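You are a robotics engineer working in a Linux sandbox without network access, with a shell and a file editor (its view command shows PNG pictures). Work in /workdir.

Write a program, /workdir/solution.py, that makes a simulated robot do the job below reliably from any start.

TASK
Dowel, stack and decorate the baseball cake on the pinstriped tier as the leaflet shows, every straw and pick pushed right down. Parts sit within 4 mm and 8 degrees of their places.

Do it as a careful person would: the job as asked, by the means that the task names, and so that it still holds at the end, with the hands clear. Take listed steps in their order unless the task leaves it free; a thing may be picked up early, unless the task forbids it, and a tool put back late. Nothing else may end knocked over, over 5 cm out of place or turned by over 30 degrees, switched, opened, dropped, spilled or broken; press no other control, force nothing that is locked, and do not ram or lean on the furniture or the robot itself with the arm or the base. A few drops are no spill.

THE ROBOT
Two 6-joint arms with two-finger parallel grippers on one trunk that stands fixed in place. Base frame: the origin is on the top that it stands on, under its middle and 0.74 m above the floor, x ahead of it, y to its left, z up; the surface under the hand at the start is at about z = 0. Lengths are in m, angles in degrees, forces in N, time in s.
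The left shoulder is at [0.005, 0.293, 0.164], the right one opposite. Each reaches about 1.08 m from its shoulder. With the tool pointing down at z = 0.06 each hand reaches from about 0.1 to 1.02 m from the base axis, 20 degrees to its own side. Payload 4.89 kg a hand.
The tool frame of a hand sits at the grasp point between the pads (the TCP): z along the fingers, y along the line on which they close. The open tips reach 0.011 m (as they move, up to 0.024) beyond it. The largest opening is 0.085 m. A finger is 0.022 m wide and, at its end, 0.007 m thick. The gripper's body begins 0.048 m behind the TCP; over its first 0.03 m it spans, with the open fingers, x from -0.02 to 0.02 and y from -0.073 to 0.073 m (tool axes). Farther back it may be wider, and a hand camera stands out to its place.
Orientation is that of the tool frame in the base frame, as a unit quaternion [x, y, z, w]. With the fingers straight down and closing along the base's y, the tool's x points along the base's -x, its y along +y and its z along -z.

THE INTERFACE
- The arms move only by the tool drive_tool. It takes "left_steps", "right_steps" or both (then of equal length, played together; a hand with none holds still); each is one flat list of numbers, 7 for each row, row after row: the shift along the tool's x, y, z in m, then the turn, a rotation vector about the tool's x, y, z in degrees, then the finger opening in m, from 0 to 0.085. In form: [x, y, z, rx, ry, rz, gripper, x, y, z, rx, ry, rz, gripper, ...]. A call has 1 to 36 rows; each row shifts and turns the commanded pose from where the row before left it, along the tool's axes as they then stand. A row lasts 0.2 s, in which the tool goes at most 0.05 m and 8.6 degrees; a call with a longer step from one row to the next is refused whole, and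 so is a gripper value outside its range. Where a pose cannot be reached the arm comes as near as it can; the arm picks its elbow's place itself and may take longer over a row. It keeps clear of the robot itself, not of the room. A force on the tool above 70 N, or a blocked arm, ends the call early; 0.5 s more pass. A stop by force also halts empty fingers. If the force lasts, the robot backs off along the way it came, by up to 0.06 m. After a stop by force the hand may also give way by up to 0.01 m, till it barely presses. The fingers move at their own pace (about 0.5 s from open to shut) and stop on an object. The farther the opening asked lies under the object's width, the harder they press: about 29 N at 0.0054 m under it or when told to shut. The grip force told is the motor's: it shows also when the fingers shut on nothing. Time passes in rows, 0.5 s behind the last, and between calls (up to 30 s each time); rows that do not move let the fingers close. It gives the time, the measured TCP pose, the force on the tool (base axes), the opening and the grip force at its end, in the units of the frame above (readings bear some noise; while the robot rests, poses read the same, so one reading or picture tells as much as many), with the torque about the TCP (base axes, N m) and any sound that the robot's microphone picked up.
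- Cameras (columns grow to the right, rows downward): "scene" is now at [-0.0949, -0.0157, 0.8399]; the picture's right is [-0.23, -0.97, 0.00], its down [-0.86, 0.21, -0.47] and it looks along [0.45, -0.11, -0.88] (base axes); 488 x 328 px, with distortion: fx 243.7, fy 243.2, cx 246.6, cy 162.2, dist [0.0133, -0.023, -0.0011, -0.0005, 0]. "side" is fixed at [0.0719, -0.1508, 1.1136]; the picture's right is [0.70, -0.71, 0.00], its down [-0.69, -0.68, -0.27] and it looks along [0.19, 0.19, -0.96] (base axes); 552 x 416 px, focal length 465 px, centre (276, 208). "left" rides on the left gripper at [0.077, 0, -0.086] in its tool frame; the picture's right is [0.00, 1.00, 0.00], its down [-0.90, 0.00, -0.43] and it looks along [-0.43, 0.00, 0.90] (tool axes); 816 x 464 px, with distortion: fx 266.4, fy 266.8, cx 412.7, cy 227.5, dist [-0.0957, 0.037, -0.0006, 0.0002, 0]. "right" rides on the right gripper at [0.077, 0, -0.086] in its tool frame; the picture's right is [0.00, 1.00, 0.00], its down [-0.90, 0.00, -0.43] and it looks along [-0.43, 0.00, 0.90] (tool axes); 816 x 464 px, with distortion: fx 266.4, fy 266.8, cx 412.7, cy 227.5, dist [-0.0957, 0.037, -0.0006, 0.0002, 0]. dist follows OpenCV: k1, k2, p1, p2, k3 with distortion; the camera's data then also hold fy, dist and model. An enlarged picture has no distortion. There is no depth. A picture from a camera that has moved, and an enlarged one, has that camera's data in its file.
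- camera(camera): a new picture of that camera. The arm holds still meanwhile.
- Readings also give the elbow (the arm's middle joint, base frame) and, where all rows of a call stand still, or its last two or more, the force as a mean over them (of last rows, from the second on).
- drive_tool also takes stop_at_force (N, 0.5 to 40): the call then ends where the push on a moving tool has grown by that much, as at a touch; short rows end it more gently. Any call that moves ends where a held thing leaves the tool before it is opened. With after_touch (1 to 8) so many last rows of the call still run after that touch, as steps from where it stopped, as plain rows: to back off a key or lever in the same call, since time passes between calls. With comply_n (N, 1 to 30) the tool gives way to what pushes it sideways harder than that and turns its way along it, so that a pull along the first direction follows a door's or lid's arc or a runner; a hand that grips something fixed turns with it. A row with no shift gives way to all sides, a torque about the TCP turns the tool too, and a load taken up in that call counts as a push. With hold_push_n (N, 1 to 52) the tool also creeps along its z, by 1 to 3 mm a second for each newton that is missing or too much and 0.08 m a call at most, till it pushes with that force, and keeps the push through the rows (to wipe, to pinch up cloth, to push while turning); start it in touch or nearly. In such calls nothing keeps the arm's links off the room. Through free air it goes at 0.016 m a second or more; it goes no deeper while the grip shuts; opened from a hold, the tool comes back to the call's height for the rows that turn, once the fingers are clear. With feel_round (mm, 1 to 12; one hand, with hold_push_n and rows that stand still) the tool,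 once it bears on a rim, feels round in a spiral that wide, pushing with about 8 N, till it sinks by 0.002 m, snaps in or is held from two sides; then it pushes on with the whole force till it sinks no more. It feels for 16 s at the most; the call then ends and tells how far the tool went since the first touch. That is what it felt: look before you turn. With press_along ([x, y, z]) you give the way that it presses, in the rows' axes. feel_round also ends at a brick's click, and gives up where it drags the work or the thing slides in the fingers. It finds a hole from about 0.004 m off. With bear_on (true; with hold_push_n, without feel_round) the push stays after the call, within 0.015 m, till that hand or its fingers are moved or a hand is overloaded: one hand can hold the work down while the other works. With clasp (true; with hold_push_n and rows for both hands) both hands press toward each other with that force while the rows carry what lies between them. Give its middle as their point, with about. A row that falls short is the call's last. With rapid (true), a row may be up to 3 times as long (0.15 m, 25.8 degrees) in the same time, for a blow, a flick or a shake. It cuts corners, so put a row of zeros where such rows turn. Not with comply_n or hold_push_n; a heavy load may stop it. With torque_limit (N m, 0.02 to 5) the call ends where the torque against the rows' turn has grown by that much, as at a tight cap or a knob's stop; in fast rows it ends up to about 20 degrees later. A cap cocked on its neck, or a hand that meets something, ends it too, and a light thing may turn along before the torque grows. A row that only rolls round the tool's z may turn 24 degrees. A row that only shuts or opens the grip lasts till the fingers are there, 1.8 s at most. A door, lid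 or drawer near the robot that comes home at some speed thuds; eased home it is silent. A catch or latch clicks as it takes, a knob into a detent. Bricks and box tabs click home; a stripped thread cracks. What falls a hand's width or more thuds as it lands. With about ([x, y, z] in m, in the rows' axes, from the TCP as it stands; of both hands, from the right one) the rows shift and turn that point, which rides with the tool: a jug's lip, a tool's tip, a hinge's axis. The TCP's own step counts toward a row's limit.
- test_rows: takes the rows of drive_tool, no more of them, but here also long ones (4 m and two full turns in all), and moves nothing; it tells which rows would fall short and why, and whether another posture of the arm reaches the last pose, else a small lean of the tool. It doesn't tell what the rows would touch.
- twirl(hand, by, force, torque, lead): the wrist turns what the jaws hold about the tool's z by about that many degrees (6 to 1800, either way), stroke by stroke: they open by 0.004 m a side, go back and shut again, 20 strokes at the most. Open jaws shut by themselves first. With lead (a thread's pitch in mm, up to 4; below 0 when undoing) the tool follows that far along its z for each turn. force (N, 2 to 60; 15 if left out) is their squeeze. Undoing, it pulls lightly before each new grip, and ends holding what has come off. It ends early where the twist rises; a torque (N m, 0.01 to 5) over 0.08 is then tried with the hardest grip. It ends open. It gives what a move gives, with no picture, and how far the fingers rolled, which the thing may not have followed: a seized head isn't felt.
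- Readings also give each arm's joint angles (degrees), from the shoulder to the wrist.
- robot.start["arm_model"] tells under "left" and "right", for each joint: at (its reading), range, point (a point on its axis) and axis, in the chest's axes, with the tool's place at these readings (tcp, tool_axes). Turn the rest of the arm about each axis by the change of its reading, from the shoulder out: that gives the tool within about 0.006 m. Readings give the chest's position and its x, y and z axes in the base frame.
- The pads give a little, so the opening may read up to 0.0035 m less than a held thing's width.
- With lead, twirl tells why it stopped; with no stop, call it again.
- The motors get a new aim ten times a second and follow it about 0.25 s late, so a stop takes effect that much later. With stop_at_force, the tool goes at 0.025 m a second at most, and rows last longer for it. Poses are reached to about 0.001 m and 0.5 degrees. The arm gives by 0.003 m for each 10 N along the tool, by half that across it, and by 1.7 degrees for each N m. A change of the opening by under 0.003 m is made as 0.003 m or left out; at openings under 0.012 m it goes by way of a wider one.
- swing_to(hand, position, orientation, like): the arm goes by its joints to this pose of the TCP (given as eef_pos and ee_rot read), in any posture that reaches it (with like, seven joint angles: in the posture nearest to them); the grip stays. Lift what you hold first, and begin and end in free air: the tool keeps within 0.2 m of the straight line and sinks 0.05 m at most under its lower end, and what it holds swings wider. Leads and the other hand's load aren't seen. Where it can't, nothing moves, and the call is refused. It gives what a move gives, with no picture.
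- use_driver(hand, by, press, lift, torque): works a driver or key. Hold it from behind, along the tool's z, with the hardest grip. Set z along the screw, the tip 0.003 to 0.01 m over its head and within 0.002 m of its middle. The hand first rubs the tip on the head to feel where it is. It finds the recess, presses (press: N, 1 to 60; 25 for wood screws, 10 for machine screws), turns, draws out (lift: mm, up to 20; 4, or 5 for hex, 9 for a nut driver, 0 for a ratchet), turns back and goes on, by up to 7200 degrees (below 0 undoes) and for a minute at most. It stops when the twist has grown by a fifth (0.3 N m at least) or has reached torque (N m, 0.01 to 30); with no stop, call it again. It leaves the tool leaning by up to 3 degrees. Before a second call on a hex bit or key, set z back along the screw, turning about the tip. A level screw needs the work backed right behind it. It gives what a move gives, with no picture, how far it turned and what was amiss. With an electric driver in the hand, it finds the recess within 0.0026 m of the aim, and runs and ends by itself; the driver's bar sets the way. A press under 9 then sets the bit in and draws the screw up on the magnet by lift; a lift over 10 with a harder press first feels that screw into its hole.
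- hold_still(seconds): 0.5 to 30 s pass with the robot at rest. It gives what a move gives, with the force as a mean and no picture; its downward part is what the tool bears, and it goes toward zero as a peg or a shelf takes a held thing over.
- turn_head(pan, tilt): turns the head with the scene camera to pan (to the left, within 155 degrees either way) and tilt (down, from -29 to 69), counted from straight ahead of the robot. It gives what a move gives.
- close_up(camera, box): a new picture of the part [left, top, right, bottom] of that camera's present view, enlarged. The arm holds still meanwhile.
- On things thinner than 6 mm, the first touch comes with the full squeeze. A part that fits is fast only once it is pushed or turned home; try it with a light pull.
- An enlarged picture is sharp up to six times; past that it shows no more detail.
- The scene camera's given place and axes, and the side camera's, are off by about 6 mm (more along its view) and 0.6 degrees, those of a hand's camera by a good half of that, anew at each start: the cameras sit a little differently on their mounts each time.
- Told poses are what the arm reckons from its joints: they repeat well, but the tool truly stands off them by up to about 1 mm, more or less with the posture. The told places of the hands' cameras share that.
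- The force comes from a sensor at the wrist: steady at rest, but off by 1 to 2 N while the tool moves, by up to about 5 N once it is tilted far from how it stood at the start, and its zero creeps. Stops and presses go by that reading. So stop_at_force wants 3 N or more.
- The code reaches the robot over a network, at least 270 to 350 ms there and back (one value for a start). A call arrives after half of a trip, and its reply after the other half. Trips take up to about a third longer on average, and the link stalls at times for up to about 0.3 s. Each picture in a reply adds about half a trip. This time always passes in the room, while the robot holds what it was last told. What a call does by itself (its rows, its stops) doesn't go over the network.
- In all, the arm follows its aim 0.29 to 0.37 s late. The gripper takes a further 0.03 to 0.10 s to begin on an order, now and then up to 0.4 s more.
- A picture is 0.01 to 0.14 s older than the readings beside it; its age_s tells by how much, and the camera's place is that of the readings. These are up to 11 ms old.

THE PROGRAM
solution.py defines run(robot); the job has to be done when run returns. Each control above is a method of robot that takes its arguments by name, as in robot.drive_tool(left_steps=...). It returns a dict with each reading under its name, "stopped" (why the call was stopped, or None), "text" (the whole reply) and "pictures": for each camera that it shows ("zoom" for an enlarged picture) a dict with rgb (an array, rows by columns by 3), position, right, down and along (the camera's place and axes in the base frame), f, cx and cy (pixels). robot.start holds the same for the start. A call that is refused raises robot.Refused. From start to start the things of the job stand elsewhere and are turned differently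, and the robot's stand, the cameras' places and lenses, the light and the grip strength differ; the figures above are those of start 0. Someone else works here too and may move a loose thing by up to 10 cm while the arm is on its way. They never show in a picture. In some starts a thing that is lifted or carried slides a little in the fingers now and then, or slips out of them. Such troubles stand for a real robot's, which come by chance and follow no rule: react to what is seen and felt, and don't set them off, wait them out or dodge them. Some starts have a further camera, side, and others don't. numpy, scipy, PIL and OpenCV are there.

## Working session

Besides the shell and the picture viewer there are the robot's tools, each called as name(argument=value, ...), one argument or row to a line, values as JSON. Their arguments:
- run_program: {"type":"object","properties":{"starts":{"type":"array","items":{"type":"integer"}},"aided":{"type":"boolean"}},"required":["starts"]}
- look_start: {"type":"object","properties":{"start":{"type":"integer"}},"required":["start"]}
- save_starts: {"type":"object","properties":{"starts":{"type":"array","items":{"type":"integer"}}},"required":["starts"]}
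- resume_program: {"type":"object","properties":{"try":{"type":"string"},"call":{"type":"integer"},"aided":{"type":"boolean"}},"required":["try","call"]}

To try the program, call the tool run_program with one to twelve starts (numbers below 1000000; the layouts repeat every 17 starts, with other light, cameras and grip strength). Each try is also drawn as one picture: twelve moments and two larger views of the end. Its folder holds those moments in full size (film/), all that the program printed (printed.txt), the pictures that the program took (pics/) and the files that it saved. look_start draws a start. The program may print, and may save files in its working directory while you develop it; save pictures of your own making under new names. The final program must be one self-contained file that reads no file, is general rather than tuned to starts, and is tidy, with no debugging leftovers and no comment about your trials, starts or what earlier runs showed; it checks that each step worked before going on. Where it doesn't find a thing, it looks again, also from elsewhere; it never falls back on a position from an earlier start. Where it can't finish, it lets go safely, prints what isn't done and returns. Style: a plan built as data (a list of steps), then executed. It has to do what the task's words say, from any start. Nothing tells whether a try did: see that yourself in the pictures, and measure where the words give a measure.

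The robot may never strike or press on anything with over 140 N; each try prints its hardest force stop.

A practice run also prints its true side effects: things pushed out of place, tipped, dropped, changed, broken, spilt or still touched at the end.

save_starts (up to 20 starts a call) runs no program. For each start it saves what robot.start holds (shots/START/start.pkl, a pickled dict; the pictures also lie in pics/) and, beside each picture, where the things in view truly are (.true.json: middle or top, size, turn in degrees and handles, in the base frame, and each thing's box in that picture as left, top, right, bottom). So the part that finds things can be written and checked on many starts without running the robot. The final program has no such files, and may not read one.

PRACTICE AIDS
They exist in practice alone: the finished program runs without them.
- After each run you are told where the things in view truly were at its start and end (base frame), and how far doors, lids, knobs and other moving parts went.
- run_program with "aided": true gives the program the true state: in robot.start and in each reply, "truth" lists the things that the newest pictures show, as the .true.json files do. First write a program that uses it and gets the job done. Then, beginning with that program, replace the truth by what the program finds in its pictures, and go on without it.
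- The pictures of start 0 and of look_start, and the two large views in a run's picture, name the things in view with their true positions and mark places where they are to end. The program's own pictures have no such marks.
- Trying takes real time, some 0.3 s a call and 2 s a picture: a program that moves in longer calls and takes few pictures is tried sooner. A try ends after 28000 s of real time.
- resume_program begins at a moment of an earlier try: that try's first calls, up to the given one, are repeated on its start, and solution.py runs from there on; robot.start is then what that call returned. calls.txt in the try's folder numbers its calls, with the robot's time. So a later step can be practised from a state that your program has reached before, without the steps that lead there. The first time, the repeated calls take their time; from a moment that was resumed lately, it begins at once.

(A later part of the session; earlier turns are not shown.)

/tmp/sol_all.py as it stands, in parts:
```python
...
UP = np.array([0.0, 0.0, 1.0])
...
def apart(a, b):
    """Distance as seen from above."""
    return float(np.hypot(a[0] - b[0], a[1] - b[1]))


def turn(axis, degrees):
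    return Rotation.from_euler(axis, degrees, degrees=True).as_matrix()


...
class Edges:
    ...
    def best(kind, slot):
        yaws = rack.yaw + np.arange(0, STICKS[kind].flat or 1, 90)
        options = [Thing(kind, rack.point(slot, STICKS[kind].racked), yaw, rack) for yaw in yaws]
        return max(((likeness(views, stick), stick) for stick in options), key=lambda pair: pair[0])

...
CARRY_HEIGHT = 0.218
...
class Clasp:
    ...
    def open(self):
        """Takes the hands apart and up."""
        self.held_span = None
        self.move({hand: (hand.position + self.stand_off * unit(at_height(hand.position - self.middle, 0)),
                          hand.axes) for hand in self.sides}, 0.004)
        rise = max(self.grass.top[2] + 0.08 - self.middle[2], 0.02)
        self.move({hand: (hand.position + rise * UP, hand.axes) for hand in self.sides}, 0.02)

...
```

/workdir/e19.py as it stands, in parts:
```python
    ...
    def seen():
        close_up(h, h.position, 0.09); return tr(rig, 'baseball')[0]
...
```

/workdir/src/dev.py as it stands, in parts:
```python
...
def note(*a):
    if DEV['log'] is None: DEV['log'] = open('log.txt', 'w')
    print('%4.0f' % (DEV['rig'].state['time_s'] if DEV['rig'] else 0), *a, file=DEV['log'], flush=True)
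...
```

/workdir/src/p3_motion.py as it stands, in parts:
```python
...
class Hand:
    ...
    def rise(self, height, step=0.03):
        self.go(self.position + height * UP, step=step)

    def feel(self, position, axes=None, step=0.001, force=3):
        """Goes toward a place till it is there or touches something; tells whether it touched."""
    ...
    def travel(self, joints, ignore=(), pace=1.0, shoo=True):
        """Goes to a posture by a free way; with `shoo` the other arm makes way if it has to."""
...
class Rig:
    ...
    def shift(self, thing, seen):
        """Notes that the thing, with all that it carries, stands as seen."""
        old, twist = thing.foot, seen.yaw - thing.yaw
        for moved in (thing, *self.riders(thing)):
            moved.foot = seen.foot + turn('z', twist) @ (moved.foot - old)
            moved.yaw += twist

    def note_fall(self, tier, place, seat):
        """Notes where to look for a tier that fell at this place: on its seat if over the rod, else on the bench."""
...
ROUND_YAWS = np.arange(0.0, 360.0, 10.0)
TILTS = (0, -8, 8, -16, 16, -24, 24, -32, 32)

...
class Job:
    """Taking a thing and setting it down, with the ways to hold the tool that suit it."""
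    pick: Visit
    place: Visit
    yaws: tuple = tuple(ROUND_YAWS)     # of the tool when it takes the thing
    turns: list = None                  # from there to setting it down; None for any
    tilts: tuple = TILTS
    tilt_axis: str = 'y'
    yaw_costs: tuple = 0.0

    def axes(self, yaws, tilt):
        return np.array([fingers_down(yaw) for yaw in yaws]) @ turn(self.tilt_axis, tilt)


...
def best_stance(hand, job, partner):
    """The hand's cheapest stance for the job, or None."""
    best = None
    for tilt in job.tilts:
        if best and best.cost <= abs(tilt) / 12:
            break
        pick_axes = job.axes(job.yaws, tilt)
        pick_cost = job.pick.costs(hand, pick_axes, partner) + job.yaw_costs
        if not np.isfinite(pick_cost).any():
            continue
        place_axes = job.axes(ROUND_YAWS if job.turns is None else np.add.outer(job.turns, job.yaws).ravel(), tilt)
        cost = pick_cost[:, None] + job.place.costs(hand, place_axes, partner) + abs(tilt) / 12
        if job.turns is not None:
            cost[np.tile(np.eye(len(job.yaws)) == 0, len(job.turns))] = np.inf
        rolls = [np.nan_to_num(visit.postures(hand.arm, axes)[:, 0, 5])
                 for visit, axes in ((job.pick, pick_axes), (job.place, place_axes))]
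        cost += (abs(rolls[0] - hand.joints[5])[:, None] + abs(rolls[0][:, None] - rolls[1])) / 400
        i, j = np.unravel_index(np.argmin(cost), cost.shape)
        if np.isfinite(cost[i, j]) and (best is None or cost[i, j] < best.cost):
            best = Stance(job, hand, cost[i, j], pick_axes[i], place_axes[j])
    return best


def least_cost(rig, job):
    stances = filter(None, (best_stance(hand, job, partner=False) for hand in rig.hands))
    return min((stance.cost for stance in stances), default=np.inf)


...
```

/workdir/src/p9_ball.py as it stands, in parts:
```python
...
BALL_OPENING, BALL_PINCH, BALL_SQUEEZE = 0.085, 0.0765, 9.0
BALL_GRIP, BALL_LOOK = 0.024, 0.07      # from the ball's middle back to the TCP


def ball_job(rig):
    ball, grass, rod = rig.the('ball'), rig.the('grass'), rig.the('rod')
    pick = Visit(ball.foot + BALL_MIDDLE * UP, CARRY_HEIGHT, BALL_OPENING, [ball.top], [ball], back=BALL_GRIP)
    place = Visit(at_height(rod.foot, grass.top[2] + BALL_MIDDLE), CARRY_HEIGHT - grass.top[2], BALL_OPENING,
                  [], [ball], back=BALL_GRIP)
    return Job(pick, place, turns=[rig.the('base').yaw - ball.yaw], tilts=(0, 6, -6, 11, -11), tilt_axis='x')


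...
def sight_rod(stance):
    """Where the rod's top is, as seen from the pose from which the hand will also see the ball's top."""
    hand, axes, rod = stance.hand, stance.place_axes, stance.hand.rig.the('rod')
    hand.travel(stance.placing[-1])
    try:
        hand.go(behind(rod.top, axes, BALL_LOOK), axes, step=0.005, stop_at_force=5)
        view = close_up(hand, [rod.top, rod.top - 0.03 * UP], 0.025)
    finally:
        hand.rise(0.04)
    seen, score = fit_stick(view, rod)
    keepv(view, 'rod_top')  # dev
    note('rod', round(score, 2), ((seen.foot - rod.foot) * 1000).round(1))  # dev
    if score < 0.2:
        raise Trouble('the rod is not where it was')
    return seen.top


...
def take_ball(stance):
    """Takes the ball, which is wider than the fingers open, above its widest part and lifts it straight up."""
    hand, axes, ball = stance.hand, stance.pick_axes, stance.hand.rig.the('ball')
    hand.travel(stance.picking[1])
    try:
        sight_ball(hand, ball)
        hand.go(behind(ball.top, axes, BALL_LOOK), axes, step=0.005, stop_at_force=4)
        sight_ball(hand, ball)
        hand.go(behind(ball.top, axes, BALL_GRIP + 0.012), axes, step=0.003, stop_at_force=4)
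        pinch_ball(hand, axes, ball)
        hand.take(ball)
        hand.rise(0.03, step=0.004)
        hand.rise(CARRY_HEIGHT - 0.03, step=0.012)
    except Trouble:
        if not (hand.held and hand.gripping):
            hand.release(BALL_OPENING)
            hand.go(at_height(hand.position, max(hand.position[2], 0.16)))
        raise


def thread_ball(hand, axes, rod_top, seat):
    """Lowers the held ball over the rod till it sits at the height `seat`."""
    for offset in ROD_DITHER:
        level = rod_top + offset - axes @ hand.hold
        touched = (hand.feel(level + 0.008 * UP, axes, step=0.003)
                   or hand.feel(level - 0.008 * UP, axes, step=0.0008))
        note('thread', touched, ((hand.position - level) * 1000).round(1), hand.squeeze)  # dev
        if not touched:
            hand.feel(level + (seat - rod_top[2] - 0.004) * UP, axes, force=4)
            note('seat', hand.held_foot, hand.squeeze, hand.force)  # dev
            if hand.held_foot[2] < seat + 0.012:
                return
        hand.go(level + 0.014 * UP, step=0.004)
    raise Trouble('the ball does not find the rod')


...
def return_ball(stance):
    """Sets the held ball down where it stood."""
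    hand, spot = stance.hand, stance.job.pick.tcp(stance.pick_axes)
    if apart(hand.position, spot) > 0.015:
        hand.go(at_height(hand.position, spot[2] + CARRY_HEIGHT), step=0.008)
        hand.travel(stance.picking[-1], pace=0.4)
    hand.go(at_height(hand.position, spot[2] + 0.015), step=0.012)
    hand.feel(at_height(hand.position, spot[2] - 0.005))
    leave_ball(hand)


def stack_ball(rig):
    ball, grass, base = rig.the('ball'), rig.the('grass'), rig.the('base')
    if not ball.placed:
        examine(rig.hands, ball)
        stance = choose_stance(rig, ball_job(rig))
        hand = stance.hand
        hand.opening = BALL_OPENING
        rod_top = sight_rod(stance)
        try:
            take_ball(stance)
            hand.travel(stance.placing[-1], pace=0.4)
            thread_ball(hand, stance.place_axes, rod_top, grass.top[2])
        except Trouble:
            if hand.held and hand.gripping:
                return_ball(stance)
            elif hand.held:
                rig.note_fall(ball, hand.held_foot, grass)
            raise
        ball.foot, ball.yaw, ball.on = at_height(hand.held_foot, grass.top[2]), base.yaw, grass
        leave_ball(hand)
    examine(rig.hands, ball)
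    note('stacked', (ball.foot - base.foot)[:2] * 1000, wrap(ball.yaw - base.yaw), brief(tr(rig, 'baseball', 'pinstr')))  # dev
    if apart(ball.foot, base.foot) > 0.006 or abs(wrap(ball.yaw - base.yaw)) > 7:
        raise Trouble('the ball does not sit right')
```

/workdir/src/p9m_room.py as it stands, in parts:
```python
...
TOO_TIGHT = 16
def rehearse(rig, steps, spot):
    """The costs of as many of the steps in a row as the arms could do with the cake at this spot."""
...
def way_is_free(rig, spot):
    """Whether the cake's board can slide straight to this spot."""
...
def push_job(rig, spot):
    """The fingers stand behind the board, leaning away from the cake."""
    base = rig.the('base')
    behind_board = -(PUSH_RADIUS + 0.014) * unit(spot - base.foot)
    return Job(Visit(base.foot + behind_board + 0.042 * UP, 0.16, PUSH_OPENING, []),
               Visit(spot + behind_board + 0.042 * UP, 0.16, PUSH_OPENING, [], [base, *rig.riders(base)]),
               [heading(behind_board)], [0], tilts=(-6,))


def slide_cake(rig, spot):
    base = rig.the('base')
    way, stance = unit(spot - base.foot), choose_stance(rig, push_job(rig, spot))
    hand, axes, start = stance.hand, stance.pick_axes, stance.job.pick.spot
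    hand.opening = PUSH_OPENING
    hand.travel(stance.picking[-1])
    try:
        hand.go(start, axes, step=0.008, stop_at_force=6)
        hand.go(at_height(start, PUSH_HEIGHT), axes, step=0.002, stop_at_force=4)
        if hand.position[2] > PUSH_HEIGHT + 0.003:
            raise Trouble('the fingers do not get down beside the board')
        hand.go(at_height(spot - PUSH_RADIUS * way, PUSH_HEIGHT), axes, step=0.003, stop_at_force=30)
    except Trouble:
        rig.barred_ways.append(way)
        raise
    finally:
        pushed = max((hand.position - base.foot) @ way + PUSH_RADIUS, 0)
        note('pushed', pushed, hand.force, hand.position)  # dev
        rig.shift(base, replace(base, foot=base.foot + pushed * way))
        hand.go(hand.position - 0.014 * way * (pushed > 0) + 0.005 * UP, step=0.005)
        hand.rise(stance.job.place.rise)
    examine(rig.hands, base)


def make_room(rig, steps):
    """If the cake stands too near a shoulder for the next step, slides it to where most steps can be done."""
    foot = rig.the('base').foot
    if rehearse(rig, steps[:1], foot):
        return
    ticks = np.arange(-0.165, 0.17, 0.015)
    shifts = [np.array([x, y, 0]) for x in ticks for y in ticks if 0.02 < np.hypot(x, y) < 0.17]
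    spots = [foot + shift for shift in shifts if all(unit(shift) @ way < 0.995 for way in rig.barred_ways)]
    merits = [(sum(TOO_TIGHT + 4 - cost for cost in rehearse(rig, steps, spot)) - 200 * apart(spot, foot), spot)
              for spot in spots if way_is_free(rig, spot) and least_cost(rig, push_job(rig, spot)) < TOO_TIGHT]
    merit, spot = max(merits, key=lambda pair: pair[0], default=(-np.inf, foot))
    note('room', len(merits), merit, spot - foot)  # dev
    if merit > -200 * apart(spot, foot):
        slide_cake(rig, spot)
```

```bash
cd /workdir; sed -n 1,30p src/p8_grass.py; grep -n "^def \|^class " src/p8_grass.py; sed -n '/^def stack_grass/,$p' src/p8_grass.py; cat t_46.py t_68.py t_ly.py t_cl.py; ls runs/057_start81 | head -80; ls runs | tail -30
```

```text
# ---------------------------------------------------------------- the grass tier

CLASP_OPENING, CLASP_HEIGHT, CLASP_PUSH = 0.07, 0.031, 8.0
CARRY_HEIGHT = 0.218
ROD_DITHER = [np.zeros(3)] + ring(0.0035, range(0, 360, 60)) + ring(0.0065, range(30, 390, 40))


@dataclass
class Leeway:
    """What the hands may do to get at the grass tier."""
    leans: tuple
    stand_off: float    # of the fingers from the tier, on their way down and up
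    skew: float         # how far from opposite the hands may stand
    beyond: float       # how far they may feel their way down past the bench that is known to be free


EASY_LEANS, STEEP_LEANS = (22, 26, 30, 38, 46, -12, -22), (14, 8, -4)
LEEWAYS = [Leeway(EASY_LEANS, 0.012, 0, 0.0), Leeway(EASY_LEANS, 0.007, 18, 0.01),
           Leeway(EASY_LEANS + STEEP_LEANS, 0.006, 30, 0.02)]


@dataclass(frozen=True)
class Side:
    """How one hand's open fingers lie against the grass tier."""
    azimuth: float
    lean: float         # outward; above 0 with the camera on the inside, else on the outside

    def pose(self, foot, twist=0.0, stand_off=0.0):
11:class Leeway:
25:class Side:
42:def clasp_stations(start, goal, twist, stand_off):
50:def crowding(gap):
56:def plan_clasp(rig, grass, goal, twist):
86:def best_clasp(rig):
95:def rehearse_grass(rig):
102:class Clasp:
285:def sits_right(tier, base, period):
290:def move_grass(rig):
317:def stack_grass(rig):
def stack_grass(rig):
    grass, base = rig.the('grass'), rig.the('base')
    examine(rig.hands, grass)
    if not sits_right(grass, base, 120):
        move_grass(rig)
        examine(rig.hands, grass)
    note('stacked', (grass.foot - base.foot)[:2] * 1000, wrap(grass.yaw - base.yaw, 120), brief(tr(rig, 'grass', 'pinstr')))  # dev
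    if not sits_right(grass, base, 120):
        raise Trouble('the grass tier does not sit right')
from dv import *
exec(open('src/dev.py').read().split('def save_world')[1].join(['def save_world','']),S.__dict__)
class Robot:
    class Refused(Exception): pass
def rig_of(d,w):
    w=pickle.load(open(d+'/'+w+'.world','rb'))
    r=Robot(); r.start=pickle.load(open('shots/0/start.pkl','rb')); rig=S.Rig(r); S.load_world(rig,w); return rig
if __name__=='__main__':
    rig=rig_of('runs/038_start46','w_checking_the_cameras'); print(rig.room)
    ball=rig.the('ball'); h=rig.right
    for tilt in S.LOOK_TILTS:
        offset=-S.fingers_down(0,tilt)@(S.CAMERA+0.2*S.CLEAR_RAY)
        visit=S.Visit(ball.top+offset[2]*S.UP,0.0,h.opening,[ball.top],aside=offset[0])
        axes=np.array([S.fingers_down(y,tilt) for y in S.ROUND_YAWS]); J=visit.postures(h.arm,axes)[:,0]
        g=h.space(partner=False).gaps(J,h.opening); i=g.min(1).argmax(); print(tilt,J[i].round(),g[i],h.space().shoulder_gap(h.joints[0],J[i:i+1,0]))
    print(h.joints)
from t_46 import *
rig=rig_of('runs/057_start68','w_short_straw_3')
for t in rig.things:
    if not t.placed and t.kind not in S.TOPS: print(t.kind,t.foot,t.yaw)
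ball=rig.the('ball'); ball.foot=np.array([0.457,-0.447,0])
job=S.ball_job(rig); h=rig.right; sp=h.space([ball],False)
for ax,tilt in (('x',0),('x',11),('x',20),('x',30),('y',20),('y',-20),('y',30),('y',-30)):
    job.tilt_axis=ax
    A=job.axes(job.yaws,tilt); J=job.pick.postures(h.arm,A); g=sp.gaps(J.reshape(-1,6),0.085).reshape(36,3,-1).min(1)
    i=g.min(1).argmax(); print(ax,tilt,i*10,J[i,0].round(),g[i],sp.shoulder_gap(h.joints[0],J[i:i+1,0,0]), np.isfinite(job.pick.costs(h,A,False)).sum())
print(h.joints)
for q in range(-60,30,5): print(q, sp.gaps([q,20,100,120,90,0],0.085)[0])
from dv import *
from sol import *
import time
def draw(v,m,u,n=400):
    p0=v.project(m); h=0.075/v.pixel_size(m); k=n/2/h; M=np.float32([[k,0,n/2-p0[0]*k],[0,k,n/2-p0[1]*k]]); im=cv2.warpAffine(bgr(v),M,(n,n)); o,skin,bare=lying_looks(v,m[None],u[None])
    for p,w in zip(v.project(o.points[0]),o.weights[0]):
        if w: cv2.circle(im,tuple(int(x) for x in (p-p0)*k+n/2),2,(0,255,0),-1)
    return im
def around(c,r=0.03): return at_height(c,0)+np.array([(x,y,0) for x in np.arange(-r,r+.001,0.01) for y in np.arange(-r,r+.001,0.01)])
if __name__=='__main__':
    ims=[]; S.note=lambda *a: print('  ',*a[1:3],end=' ')
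    for d,pos in (('057_start81',(0.396,-0.17)),('057_start65',(0.659,-0.585)),('053_start67',(0.616,-0.124))):
        k=0
        for f in sorted(glob.glob('runs/%s/*.pkl'%d))[-30:-16]:
            v=lv(f); c=np.array([*pos,0.045])
            if not v.holds(c,30) or not v.clear_of_fingers(c) or k>=5: continue
            k+=1; t0=time.time(); sc,b=fit_lying_ball(v,around(c+[0.01,-0.01,0])); u=b.toppled
            print(f,b.foot,np.degrees(np.arccos(u[2])).round(),round(heading(u)),round(sc,2),'%.1fs'%(time.time()-t0))
            ims.append(draw(v,b.foot+LYING_MIDDLE*UP,u,320))
    tile(ims,cols=5,size=(320,320))
from dv import *
import time,sys
exec(open('src/truths.py').read(),S.__dict__)
LEAF={4:0.526,8:0.526,12:0.48}
def mk(n,s=None):
    st=pickle.load(open(f'shots/{n if s is None else s}/start.pkl','rb')); rig=S.Rig(sim.Fake(st,S.Arm)); S.true_world(rig,n)
    if n in LEAF: rig.room.leaflet_foot=LEAF[n]-0.003
    return rig
def dowel(rig):
    b=rig.the('base')
    for t,h in zip(rig.all('long straw'),S.STRAW_HOLES): t.foot=b.point(h,0.012); t.on=b
    r=rig.the('rod'); r.foot=b.foot+0.012*S.UP; r.on=b
if __name__=='__main__':
  for n,to in [(n,None) for n in range(17)]+[(4,(0.373,-0.5)),(8,(0.385,-0.47)),(12,(0.36,-0.555)),(4,(0.39,-0.43)),(8,(0.395,-0.425)),(12,(0.355,-0.431))]:
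    rig=mk(n); b,g=rig.the('base'),rig.the('grass')
    if to: b.foot=np.array([*to,0])
    dowel(rig); t0=time.time(); d=S.wrap(b.yaw-g.yaw,120); out=[]
    for tw_ in ([d,d-np.sign(d)*120] if abs(d)>30 else [d]):
        p=S.plan_clasp(rig,g,b.top,tw_); out.append(p and 'c%.1f az%d l%d,%d tw%d'%(p[0],p[1][0].azimuth,p[1][0].lean,p[1][1].lean,p[2]))
    print(n,to,out,'%.1fs'%(time.time()-t0))
001_glance_left.pkl
002_glance_right.pkl
003_cal_left.pkl
004_cal_left.pkl
005_cal_left.pkl
006_cal_right.pkl
007_cal_right.pkl
008_cal_right.pkl
009_examine_grass.pkl
010_examine_rack.pkl
011_examine_base.pkl
012_examine_ball.pkl
013_examine_rack.pkl
014_leaflet.pkl
015_pre_long_straw.pkl
016_aim_long_straw.pkl
017_aim_long_straw.pkl
018_after_long_straw.pkl
019_pre_long_straw.pkl
020_aim_long_straw.pkl
021_aim_long_straw.pkl
022_after_long_straw.pkl
023_pre_long_straw.pkl
024_aim_long_straw.pkl
025_aim_long_straw.pkl
026_after_long_straw.pkl
027_pre_long_straw.pkl
028_aim_long_straw.pkl
029_aim_long_straw.pkl
030_after_long_straw.pkl
031_pre_rod.pkl
032_aim_rod.pkl
033_aim_rod.pkl
034_after_rod.pkl
035_examine_grass.pkl
036_clasp.pkl
037_clasp.pkl
038_held_grass.pkl
039_held_grass.pkl
040_held_grass.pkl
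041_examine_grass.pkl
042_pre_short_straw.pkl
043_aim_short_straw.pkl
044_aim_short_straw.pkl
045_after_short_straw.pkl
046_pre_short_straw.pkl
047_aim_short_straw.pkl
048_aim_short_straw.pkl
049_after_short_straw.pkl
050_pre_short_straw.pkl
051_aim_short_straw.pkl
052_aim_short_straw.pkl
053_after_short_straw.pkl
054_examine_ball.pkl
055_rod_top.pkl
056_pre_ball.pkl
057_pre_ball.pkl
058_examine_base.pkl
059_examine_ball.pkl
060_relocate.pkl
061_relocate.pkl
062_relocate.pkl
063_relocate.pkl
064_relocate.pkl
065_relocate.pkl
066_examine_ball.pkl
067_relocate.pkl
068_relocate.pkl
069_relocate.pkl
070_relocate.pkl
071_relocate.pkl
072_relocate.pkl
073_examine_base.pkl
074_examine_ball.pkl
075_relocate.pkl
076_relocate.pkl
077_relocate.pkl
078_relocate.pkl
079_relocate.pkl
080_relocate.pkl
051_start42
052_start42
053_start44
053_start50
053_start52
053_start53
053_start55
053_start57
053_start58
053_start59
053_start62
053_start63
053_start65
053_start67
054_start58
055_start58
056_start58
057_start57
057_start58
057_start63
057_start65
057_start67
057_start68
057_start71
057_start72
057_start73
057_start77
057_start81
057_start83
058_start58
```

```bash
cd /workdir; python3 - <<'E'
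import re
def sub(f,a,b):
    s=open(f).read(); assert s.count(a)==1,(f,a,s.count(a)); open(f,'w').write(s.replace(a,b))
f='src/p3_motion.py'
sub(f,"TILTS = (0, -8, 8, -16, 16, -24, 24, -32, 32)","TILTS = tuple((0, pitch) for pitch in (0, -8, 8, -16, 16, -24, 24, -32, 32))")
sub(f,"""    tilts: tuple = TILTS
    tilt_axis: str = 'y'
""","""    tilts: tuple = TILTS                # about the tool's x and y, the smallest first
""")
sub(f,"@ turn(self.tilt_axis, tilt)","@ turn('xy', tilt)")
sub(f,"""        if best and best.cost <= abs(tilt) / 12:""","""        tilt_cost = np.hypot(*tilt) / 12
        if best and best.cost <= tilt_cost:""")
sub(f,"partner) + abs(tilt) / 12","partner) + tilt_cost")
sub(f,"""            moved.yaw += twist
""","""            moved.yaw += twist
        thing.toppled = seen.toppled
""")
f='src/p9_ball.py'
sub(f,"tilts=(0, 6, -6, 11, -11), tilt_axis='x')","tilts=BALL_TILTS)")
sub(f,"back to the TCP\n","back to the TCP\nBALL_TILTS = ((0, 0), (6, 0), (-6, 0), (11, 0), (-11, 0), (0, 14), (0, -14), (0, 22), (0, -22), (0, 30), (0, -30))\n")
sub(f,"""        hand.rise(0.03, step=0.004)
        hand.rise(CARRY_HEIGHT - 0.03, step=0.012)
""","""        hand.rise(0.012, step=0.006)
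        hand.rise(CARRY_HEIGHT - 0.012)
""")
sub(f,"hand.travel(stance.placing[-1], pace=0.4)","hand.travel(stance.placing[-1])")
sub(f,"hand.travel(stance.picking[-1], pace=0.4)","hand.travel(stance.picking[-1])")
sub(f,"level - 0.008 * UP, axes, step=0.0008)","level - 0.008 * UP, axes, step=0.0012)")
sub(f,"""            hand.feel(level + (seat - rod_top[2] - 0.004) * UP, axes, force=4)
""","""            if not hand.feel(level + (seat - rod_top[2] + 0.006) * UP, axes, step=0.002, force=4):
                hand.feel(level + (seat - rod_top[2] - 0.004) * UP, axes, force=4)
""")
f='src/p9m_room.py'
sub(f,"tilts=(-6,))","tilts=((0, -6),))")
sub(f,"""    merits = [(sum(TOO_TIGHT + 4 - cost for cost in rehearse(rig, steps, spot)) - 200 * apart(spot, foot), spot)
              for spot in spots if way_is_free(rig, spot) and least_cost(rig, push_job(rig, spot)) < TOO_TIGHT]
    merit, spot = max(merits, key=lambda pair: pair[0], default=(-np.inf, foot))
    note('room', len(merits), merit, spot - foot)  # dev
    if merit > -200 * apart(spot, foot):
        slide_cake(rig, spot)
""","""    rehearsals = [(spot, rehearse(rig, steps, spot)) for spot in spots
                  if way_is_free(rig, spot) and least_cost(rig, push_job(rig, spot)) < TOO_TIGHT]
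    merits = [(sum(TOO_TIGHT + 4 - cost for cost in costs) - 200 * apart(spot, foot), spot)
              for spot, costs in rehearsals if costs]
    note('room', len(merits))  # dev
    if merits:
        slide_cake(rig, max(merits, key=lambda pair: pair[0])[1])
""")
E
grep -n "pace" src/p*.py; grep -n -A32 "== red pennant" runs/057_start63/log.txt | head -70 | cut -c1-170; echo; grep -n -A60 "== .* pennant" runs/057_start83/log.txt | cut -c1-170 | head -90; cat dv.py t_v.py
```

```text
src/p1_arm.py:166:            share = np.linspace(0, 1, count)[:, None]
src/p1_arm.py:237:    return np.concatenate([np.linspace(a, b, int(abs(b - a)[:5].max() / 1.5 + abs(b - a)[5] / 8) + 2)
src/p1_arm.py:242:class Space:
src/p2_kit.py:42:    return [(0, 0, z) for z in np.linspace(low, high, 6)]
src/p2_kit.py:105:            for z in np.linspace(foot + half, top - half, int((top - foot) / max(radius, 0.012)) + 1):
src/p3_motion.py:11:                     np.linspace(0, 1, len(effort)))
src/p3_motion.py:60:    def space(self, ignore=(), partner=True):
src/p3_motion.py:62:        return Space(self.arm, self.rig.room, posts + [self.partner.arm.column()],
src/p3_motion.py:73:    def along(self, path, pace=1.0):
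src/p3_motion.py:77:            dense = np.linspace(a, b, 120)
src/p3_motion.py:83:            shares = eased(np.r_[0, np.cumsum(steps)] / pace)
src/p3_motion.py:125:        return self.space(ignore, partner).route(self.joints, joints, self.opening, self.load)
src/p3_motion.py:127:    def travel(self, joints, ignore=(), pace=1.0, shoo=True):
src/p3_motion.py:138:            self.check(self.follow(self.along(path, pace)))
src/p3_motion.py:169:        space, rests = self.space(), self.rest_postures()
src/p3_motion.py:170:        floor = np.minimum(space.gaps(self.joints, self.opening)[0], 0.015) - 0.001
src/p3_motion.py:171:        rests = rests[(space.gaps(rests, self.opening) >= floor).all(1)]
src/p3_motion.py:172:        rests = rests[space.shoulder_gap(self.joints[0], rests[:, 0]) >= min(floor[HOUSING], 0.005)]
src/p3_motion.py:273:        levels = self.tcp(axes)[:, None] + np.outer(np.linspace(0, self.rise, 3), UP)
src/p3_motion.py:279:        space = hand.space(self.ignore, partner)
src/p3_motion.py:280:        shoulder = space.shoulder_gap(hand.joints[0], joints[:, 0, 0])
src/p3_motion.py:282:            space = hand.space([*self.ignore, self.onto], partner)
src/p3_motion.py:283:            space.posts += [(x, y, r, foot, top - 0.016, 0) for x, y, r, foot, top, _ in self.onto.posts()]
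src/p3_motion.py:284:        gap = space.gaps(joints.reshape(-1, 6), self.opening).reshape(len(axes), 3, -1).min(1)
src/p3_motion.py:290:        space = hand.space([*self.ignore, *self.unseen], partner)
src/p3_motion.py:293:            if not in_sight(space, joints[index, -1], camera, self.sights):
src/p3_motion.py:298:def in_sight(space, joints, camera, targets):
src/p3_motion.py:302:    rays = np.concatenate([np.linspace(camera, target, 24)[2:-2] for target in targets])
src/p3_motion.py:303:    centres, radii, groups = space.arm.body(joints, 0.0)
src/p3_motion.py:305:    arms += [space.other] if space.other is not None else []
src/p3_motion.py:306:    return (gap_to_posts(rays, space.posts).min() > 0.004
src/p3_motion.py:371:        hand.partner.make_way(np.concatenate([picking, placing, np.linspace(picking[-1], placing[-1], 8),
src/p3_motion.py:372:                                              np.linspace(hand.joints, picking[-1], 6)]))
src/p4_view.py:132:                hand.partner.make_way(np.linspace(hand.joints, joints, 8))
src/p5_find.py:8:BORDER = ([(x, y) for x in np.linspace(-0.9, 0.9, 10) for y in (1, -1)]
src/p5_find.py:9:          + [(x, y) for x in (1, -1) for y in np.linspace(-0.8, 0.8, 6)])
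src/p5_find.py:51:        spine = [(x, 0) for x in np.linspace(-0.08, 0.08, 9)]
src/p5_find.py:157:    return Outline(np.linspace(start, end, count + 2)[1:-1], np.tile(unit(end - start), (count, 1)),
src/p5_find.py:271:    angles = np.linspace(0, 2 * np.pi, count, endpoint=False)[:, None]
src/p5_find.py:462:    heights = tip[2] - hole[2] + np.linspace(0, 0.05, 50)[:, None, None]
src/p5_find.py:495:    ticks, thirds = np.arange(0, reach, 0.002), np.linspace(start, end, 4)
src/p8_grass.py:46:            *((high[0] + share * (high[1] - high[0]), share * twist, 0) for share in np.linspace(0, 1, 5)),
src/p8_grass.py:64:        space = hand.space([grass], partner=False)
src/p8_grass.py:65:        space.room = replace(rig.room, neighbour=rig.room.neighbour + leeway.beyond)
src/p8_grass.py:66:        gap = space.gaps(joints[fluent].reshape(-1, 6), CLASP_OPENING).reshape(-1, len(stations), LOAD + 1).min(1)
src/p8_grass.py:67:        gap[:, HOUSING] = np.minimum(gap[:, HOUSING], space.shoulder_gap(hand.joints[0], joints[fluent, -1, 0]))
src/p8_grass.py:159:        second.make_way(np.linspace(first.joints, above[first], 8))
src/p9m_room.py:24:    way = np.linspace(base.foot, spot, 12) + 0.005 * UP
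213:1037 == red pennant
214-1037 stance right 2.0 0
215-1046 pre red pennant 0.5 1.0 [-1.   4.2]
216-1054 grip 0 0.0056 2.6
217-1057 grip 0.0004 0.0059 0.3
218-1060 grip 0.0004 0.0059 0.0
219-1063 grip 0.0008 0.0056 6.3
220-1079 hole 0.97 [-0.6  0.5] 0.43
221-1082 tip 0.68 [-0.1  2.6] 0.4
222-1091 entry 3 [ 0.  -0.4 -8.6]
223-1097 home 23.0 True
224-1100 stands 0.65 0.88 [0.5 6.7]
225-1100 true  [ 0.3998 -0.5023  0.107 ]
226-1100 == yellow pennant
227-1100 stance right 0.4 0
228-1109 pre yellow pennant 0.51 1.0 [-1.2 -4.1]
229-1117 grip 0 0.0059 0.0
230-1120 grip 0.0004 0.0059 0.1
231-1123 grip 0.0004 0.0063 0.0
232-1126 grip 0.0008 0.0059 3.7
233-1133 hole 0.77 [0.  0.1] 0.42
234-1136 tip 0.43 [ 1.3 -2.5] -0.3
235-1140 tip 0.13 [-3.9 -3.1] -0.7
236-1143 tip 0.18 [ 3.2 -4. ] -0.9
237-1147 tip -0.0 [-5.1 -2.9] -0.6
238-1151 tip 0.24 [ 3.7 -1.5] 2.2
239-1158 entry 3 [ 0.5 -0.3 -1.1]
240-1162 entry 5 [-0.4  0.4 -6.7]
241-1170 home 28.9 False
242-1173 stands 0.11 0.0 [ 4.2 -9.1]
243-1173 TROUBLE the yellow pennant is not seen to be home
244-1173 == yellow pennant
245-1176 measure base 0.97 [ 0. -2.]

214: 956 == red pennant
215- 956 stance right 0.1 0
216- 961 pre red pennant 0.73 1.0 [2.8 4.5]
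217- 969 grip 0 0.0061 1.9
218- 972 grip 0.0004 0.0061 0.2
219- 975 grip 0.0004 0.0061 0.1
220- 979 grip 0.0008 0.0061 0.1
221- 982 grip 0.0008 0.0061 0.1
222- 985 grip 0.0012 0.0058 4.8
223- 992 hole 1.12 [-1.1  0.4] 0.45
224- 995 tip 1.04 [ 0.6 -0.2] -1.2
225-1003 entry 3 [-0.7  0.3 -7.4]
226-1009 home 23.6 True
227-1013 stands 0.72 0.83 [0.7 6.8]
228-1013 true  [ 0.4428 -0.0647  0.107 ]
229:1013 == yellow pennant
230-1013 stance right 3.5 24
231-1022 pre yellow pennant 0.5 0.88 [-1.8 -4.7]
232-1030 grip 0 0.0061 0.0
233-1034 grip 0.0004 0.0061 0.0
234-1037 grip 0.0004 0.0061 0.0
235-1040 grip 0.0008 0.0061 0.5
236-1043 grip 0.0008 0.0061 0.0
237-1046 grip 0.0012 0.0058 5.0
238-1054 hole 0.42 [ 0.  -0.5] 0.37
239-1057 hole 0.47 [-4.9  1.8] 0.9
240-1059 hole 0.46 [-4.7  0.9] 0.9
241-1066 hole 0.2 [3.1 1.4] 0.28
242-1069 hole 0.18 [ 1.8 -1.3] 0.58
243-1071 hole 0.24 [-5.4  2.6] 0.7
244-1075 tip 0.03 [-0.2  1.1] 0.4
245-1078 tip 0.03 [-6.  1.] 0.9
246-1082 tip 0.03 [-4.6  2.2] 0.5
247-1087 hangs lower 0.005466383973170737 [-0.4 -1.8  2. ]
248-1091 tip 0.03 [-6.   1.1] 0.4
249-1095 tip 0.03 [-2.2  0.4] 0.4
250-1104 entry 3 [-0.9 -0.3 -7.4]
251-1112 home 44.7 False
252-1116 TROUBLE the hole is not where it was
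253:1116 == yellow pennant
254-1121 measure rack 0.83 [12. 22.]
255-1121 unclear {'yellow pennant'}
256-1127 measure base 0.93 [-2.  0.]
257-1127 stance right 2.0 8
258-1133 pre yellow pennant 0.11 0.17 [ -7.1 -10.1]
259-1133 TROUBLE the yellow pennant is not where it was
260:1133 == yellow pennant
261-1136 measure rack 0.85 [0. 0.]
262-1136 unclear {'yellow pennant'}
263-1142 measure base 0.94 [0. 0.]
264-1142 stance right 2.0 16
265-1147 pre yellow pennant 0.04 0.0 [-0.7 -7.4]
266-1147 TROUBLE the yellow pennant is not where it was
267:1147 == yellow pennant
268-1153 measure rack 0.86 [0. 0.]
269-1153 unclear {'yellow pennant'}
270-1159 measure base 0.96 [0. 0.]
271-1159 stance right 2.0 16
272-1164 pre yellow pennant 0.04 0.0 [ 0.3 -5.4]
273-1164 TROUBLE the yellow pennant is not where it was
274-1164 == star
275-1164 stance right 0.8 8
276-1168 pre star 0.46 1.0 [1.1 0.9]
277-1175 grip 0 0.008 0.4
278-1178 grip 0.0004 0.008 0.4
279-1181 grip 0.0004 0.008 0.1
280-1185 grip 0.0008 0.0077 4.2
281-1191 hole 0.74 [ 0.9 -0.3] 0.0
282-1194 tip 0.47 [1.8 0.7] 0.4
283-1197 tip 1.06 [-1.8  0.9] 0.4
284-1202 entry 3 [-0.   0.5 -0.9]
285-1207 entry 5 [-0.8 -0.3 -7.1]
286-1212 home 22.8 True
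287-1216 stands 0.81 1.0 [ 0.1 -0.9]
288-1216 true  [ 0.3843 -0.1306  0.247 ]
import os,pickle,cv2,numpy as np,glob
G={}
def load_src():
    src=''.join(open(f).read() for f in sorted(glob.glob('/workdir/src/p[0-9]*.py')))
    import types,sys
    m=types.ModuleType('sol'); sys.modules['sol']=m; open('/tmp/sol_all.py','w').write(src); exec(compile(src,'/tmp/sol_all.py','exec'),m.__dict__); return m
S=load_src(); S.note=S.keepv=lambda *a,**k:None
np.set_printoptions(precision=4,suppress=True,linewidth=170)
def lv(path):
    d=pickle.load(open(path,'rb')); v=S.View.__new__(S.View); v.__dict__.update(d['view']); v.rgb=np.ascontiguousarray(cv2.imdecode(v.rgb,1)[:,:,::-1]); v.extra={k:x for k,x in d.items() if k!='view'}
    if getattr(v,'grey',None) is None:
        v.grey=v.measure_grey()
        if 'first_' not in path and 'glance' not in path:
            h='left' if 'left.pkl' in path else 'right' if 'right.pkl' in path else None
            h=h or ('left' if 'straw' in path or 'rod' in path else 'right')
            f=lv(os.path.dirname(path)+'/first_%s.pkl'%h); v.grey=f.grey
    return v
def bgr(v): return np.ascontiguousarray(v.rgb[:,:,::-1])
from tile import tile
import sim,os
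def tw(s):
    w=sim.world(s%17,S.__dict__); return w
def of(w,k): return [t for t in w if t.kind==k]
FIRST=[d for d in sorted(glob.glob('runs/018_start*')+glob.glob('runs/020_start*'))]
D20=sorted(glob.glob('runs/020_start*'))
def sn(d): return int(d.split('start')[-1])
def mount_of(d):
    f=d+'/mount.pkl'
    if not os.path.exists(f):
        fs=sorted(glob.glob(d+'/cal*.pkl')); h=fs[0].split('_')[-1][:-4]
        pickle.dump((h,S.fit_mount([lv(x) for x in fs+[d+'/first_%s.pkl'%h]],of(tw(sn(d)),'base')[0])),open(f,'wb'))
    return pickle.load(open(f,'rb'))
from dv import *
import sys
ims=[]
for pat in sys.argv[2:]:
    for f in sorted(glob.glob(pat)):
        v=lv(f); im=bgr(v); cv2.putText(im,f.split('start')[-1][:-4],(5,22),0,0.8,(0,0,255),2); ims.append(im)
c=int(sys.argv[1]); tile(ims,cols=c,size=(1632//c,928//c))
```

```bash
cd /workdir; ls runs/057_start63/*yellow* runs/057_start83/*yellow* | sed 's/runs.//' | tr '\n' ' '; python3 t_v.py 4 'runs/057_start63/*aim_yellow*' 'runs/057_start83/*aim_yellow*'; grep -h "^ *[0-9]* home" runs/05[37]_start*/log.txt | awk '{d=int($3); print (d<35? "pick":(d<70?"short":"long")), $4}' | sort | uniq -c; grep "home.*False" runs/05[137]_start*/log.txt | awk '{printf "%s ", $(NF-1)}'
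```

```text
057_start63/085_pre_yellow_pennant.pkl 057_start63/086_aim_yellow_pennant.pkl 057_start63/087_aim_yellow_pennant.pkl 057_start63/088_aim_yellow_pennant.pkl 057_start63/089_aim_yellow_pennant.pkl 057_start63/090_aim_yellow_pennant.pkl 057_start63/091_aim_yellow_pennant.pkl 057_start63/092_after_yellow_pennant.pkl 057_start63/094_after_yellow_pennant.pkl 057_start63/096_after_yellow_pennant.pkl 057_start63/098_after_yellow_pennant.pkl 057_start83/088_pre_yellow_pennant.pkl 057_start83/089_aim_yellow_pennant.pkl 057_start83/090_aim_yellow_pennant.pkl 057_start83/091_aim_yellow_pennant.pkl 057_start83/092_aim_yellow_pennant.pkl 057_start83/093_aim_yellow_pennant.pkl 057_start83/094_aim_yellow_pennant.pkl 057_start83/095_aim_yellow_pennant.pkl 057_start83/096_aim_yellow_pennant.pkl 057_start83/097_aim_yellow_pennant.pkl 057_start83/098_aim_yellow_pennant.pkl 057_start83/099_aim_yellow_pennant.pkl 057_start83/102_pre_yellow_pennant.pkl 057_start83/105_pre_yellow_pennant.pkl 057_start83/108_pre_yellow_pennant.pkl      94 long False
     25 long True
      1 pick False
    166 pick True
     67 short False
     28 short True
72.2 72.0 74.2 72.6 36.3 36.4 35.9 72.5 71.5 72.5 72.1 36.5 35.7 36.8 72.0 72.6 71.9 72.3 35.8 35.9 36.7 72.4 72.5 73.1 72.7 36.3 35.9 36.6 71.9 72.6 73.0 72.7 36.1 36.2 36.3 71.8 72.4 73.8 71.9 35.5 36.4 35.9 72.3 72.3 72.6 72.2 36.1 36.4 36.5 71.5 72.0 72.4 71.6 35.1 37.1 36.1 72.6 72.6 72.1 71.9 36.1 36.3 36.8 72.1 71.5 71.8 72.4 72.1 73.8 72.3 72.5 71.9 71.8 36.4 35.7 35.7 72.2 72.1 72.5 72.2 36.1 35.9 35.8 71.8 72.3 73.4 73.3 36.1 36.1 36.8 72.4 73.8 73.6 72.0 36.0 36.2 36.5 28.9 73.4 73.2 72.2 72.8 35.7 35.1 36.7 72.7 72.1 72.8 72.4 35.5 36.4 35.9 72.5 72.0 71.8 71.8 37.1 36.4 35.9 72.1 71.9 72.6 72.1 36.2 36.4 35.4 72.8 72.3 72.7 72.5 36.4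 35.7 36.7 72.1 71.6 72.5 72.1 36.5 36.3 36.1 71.9 71.9 72.5 72.5 35.8 36.7 36.1 71.7 72.4 72.2 72.3 35.7 35.7 36.4 72.0 71.6 71.7 72.5 36.4 35.9 35.6 44.7 
```

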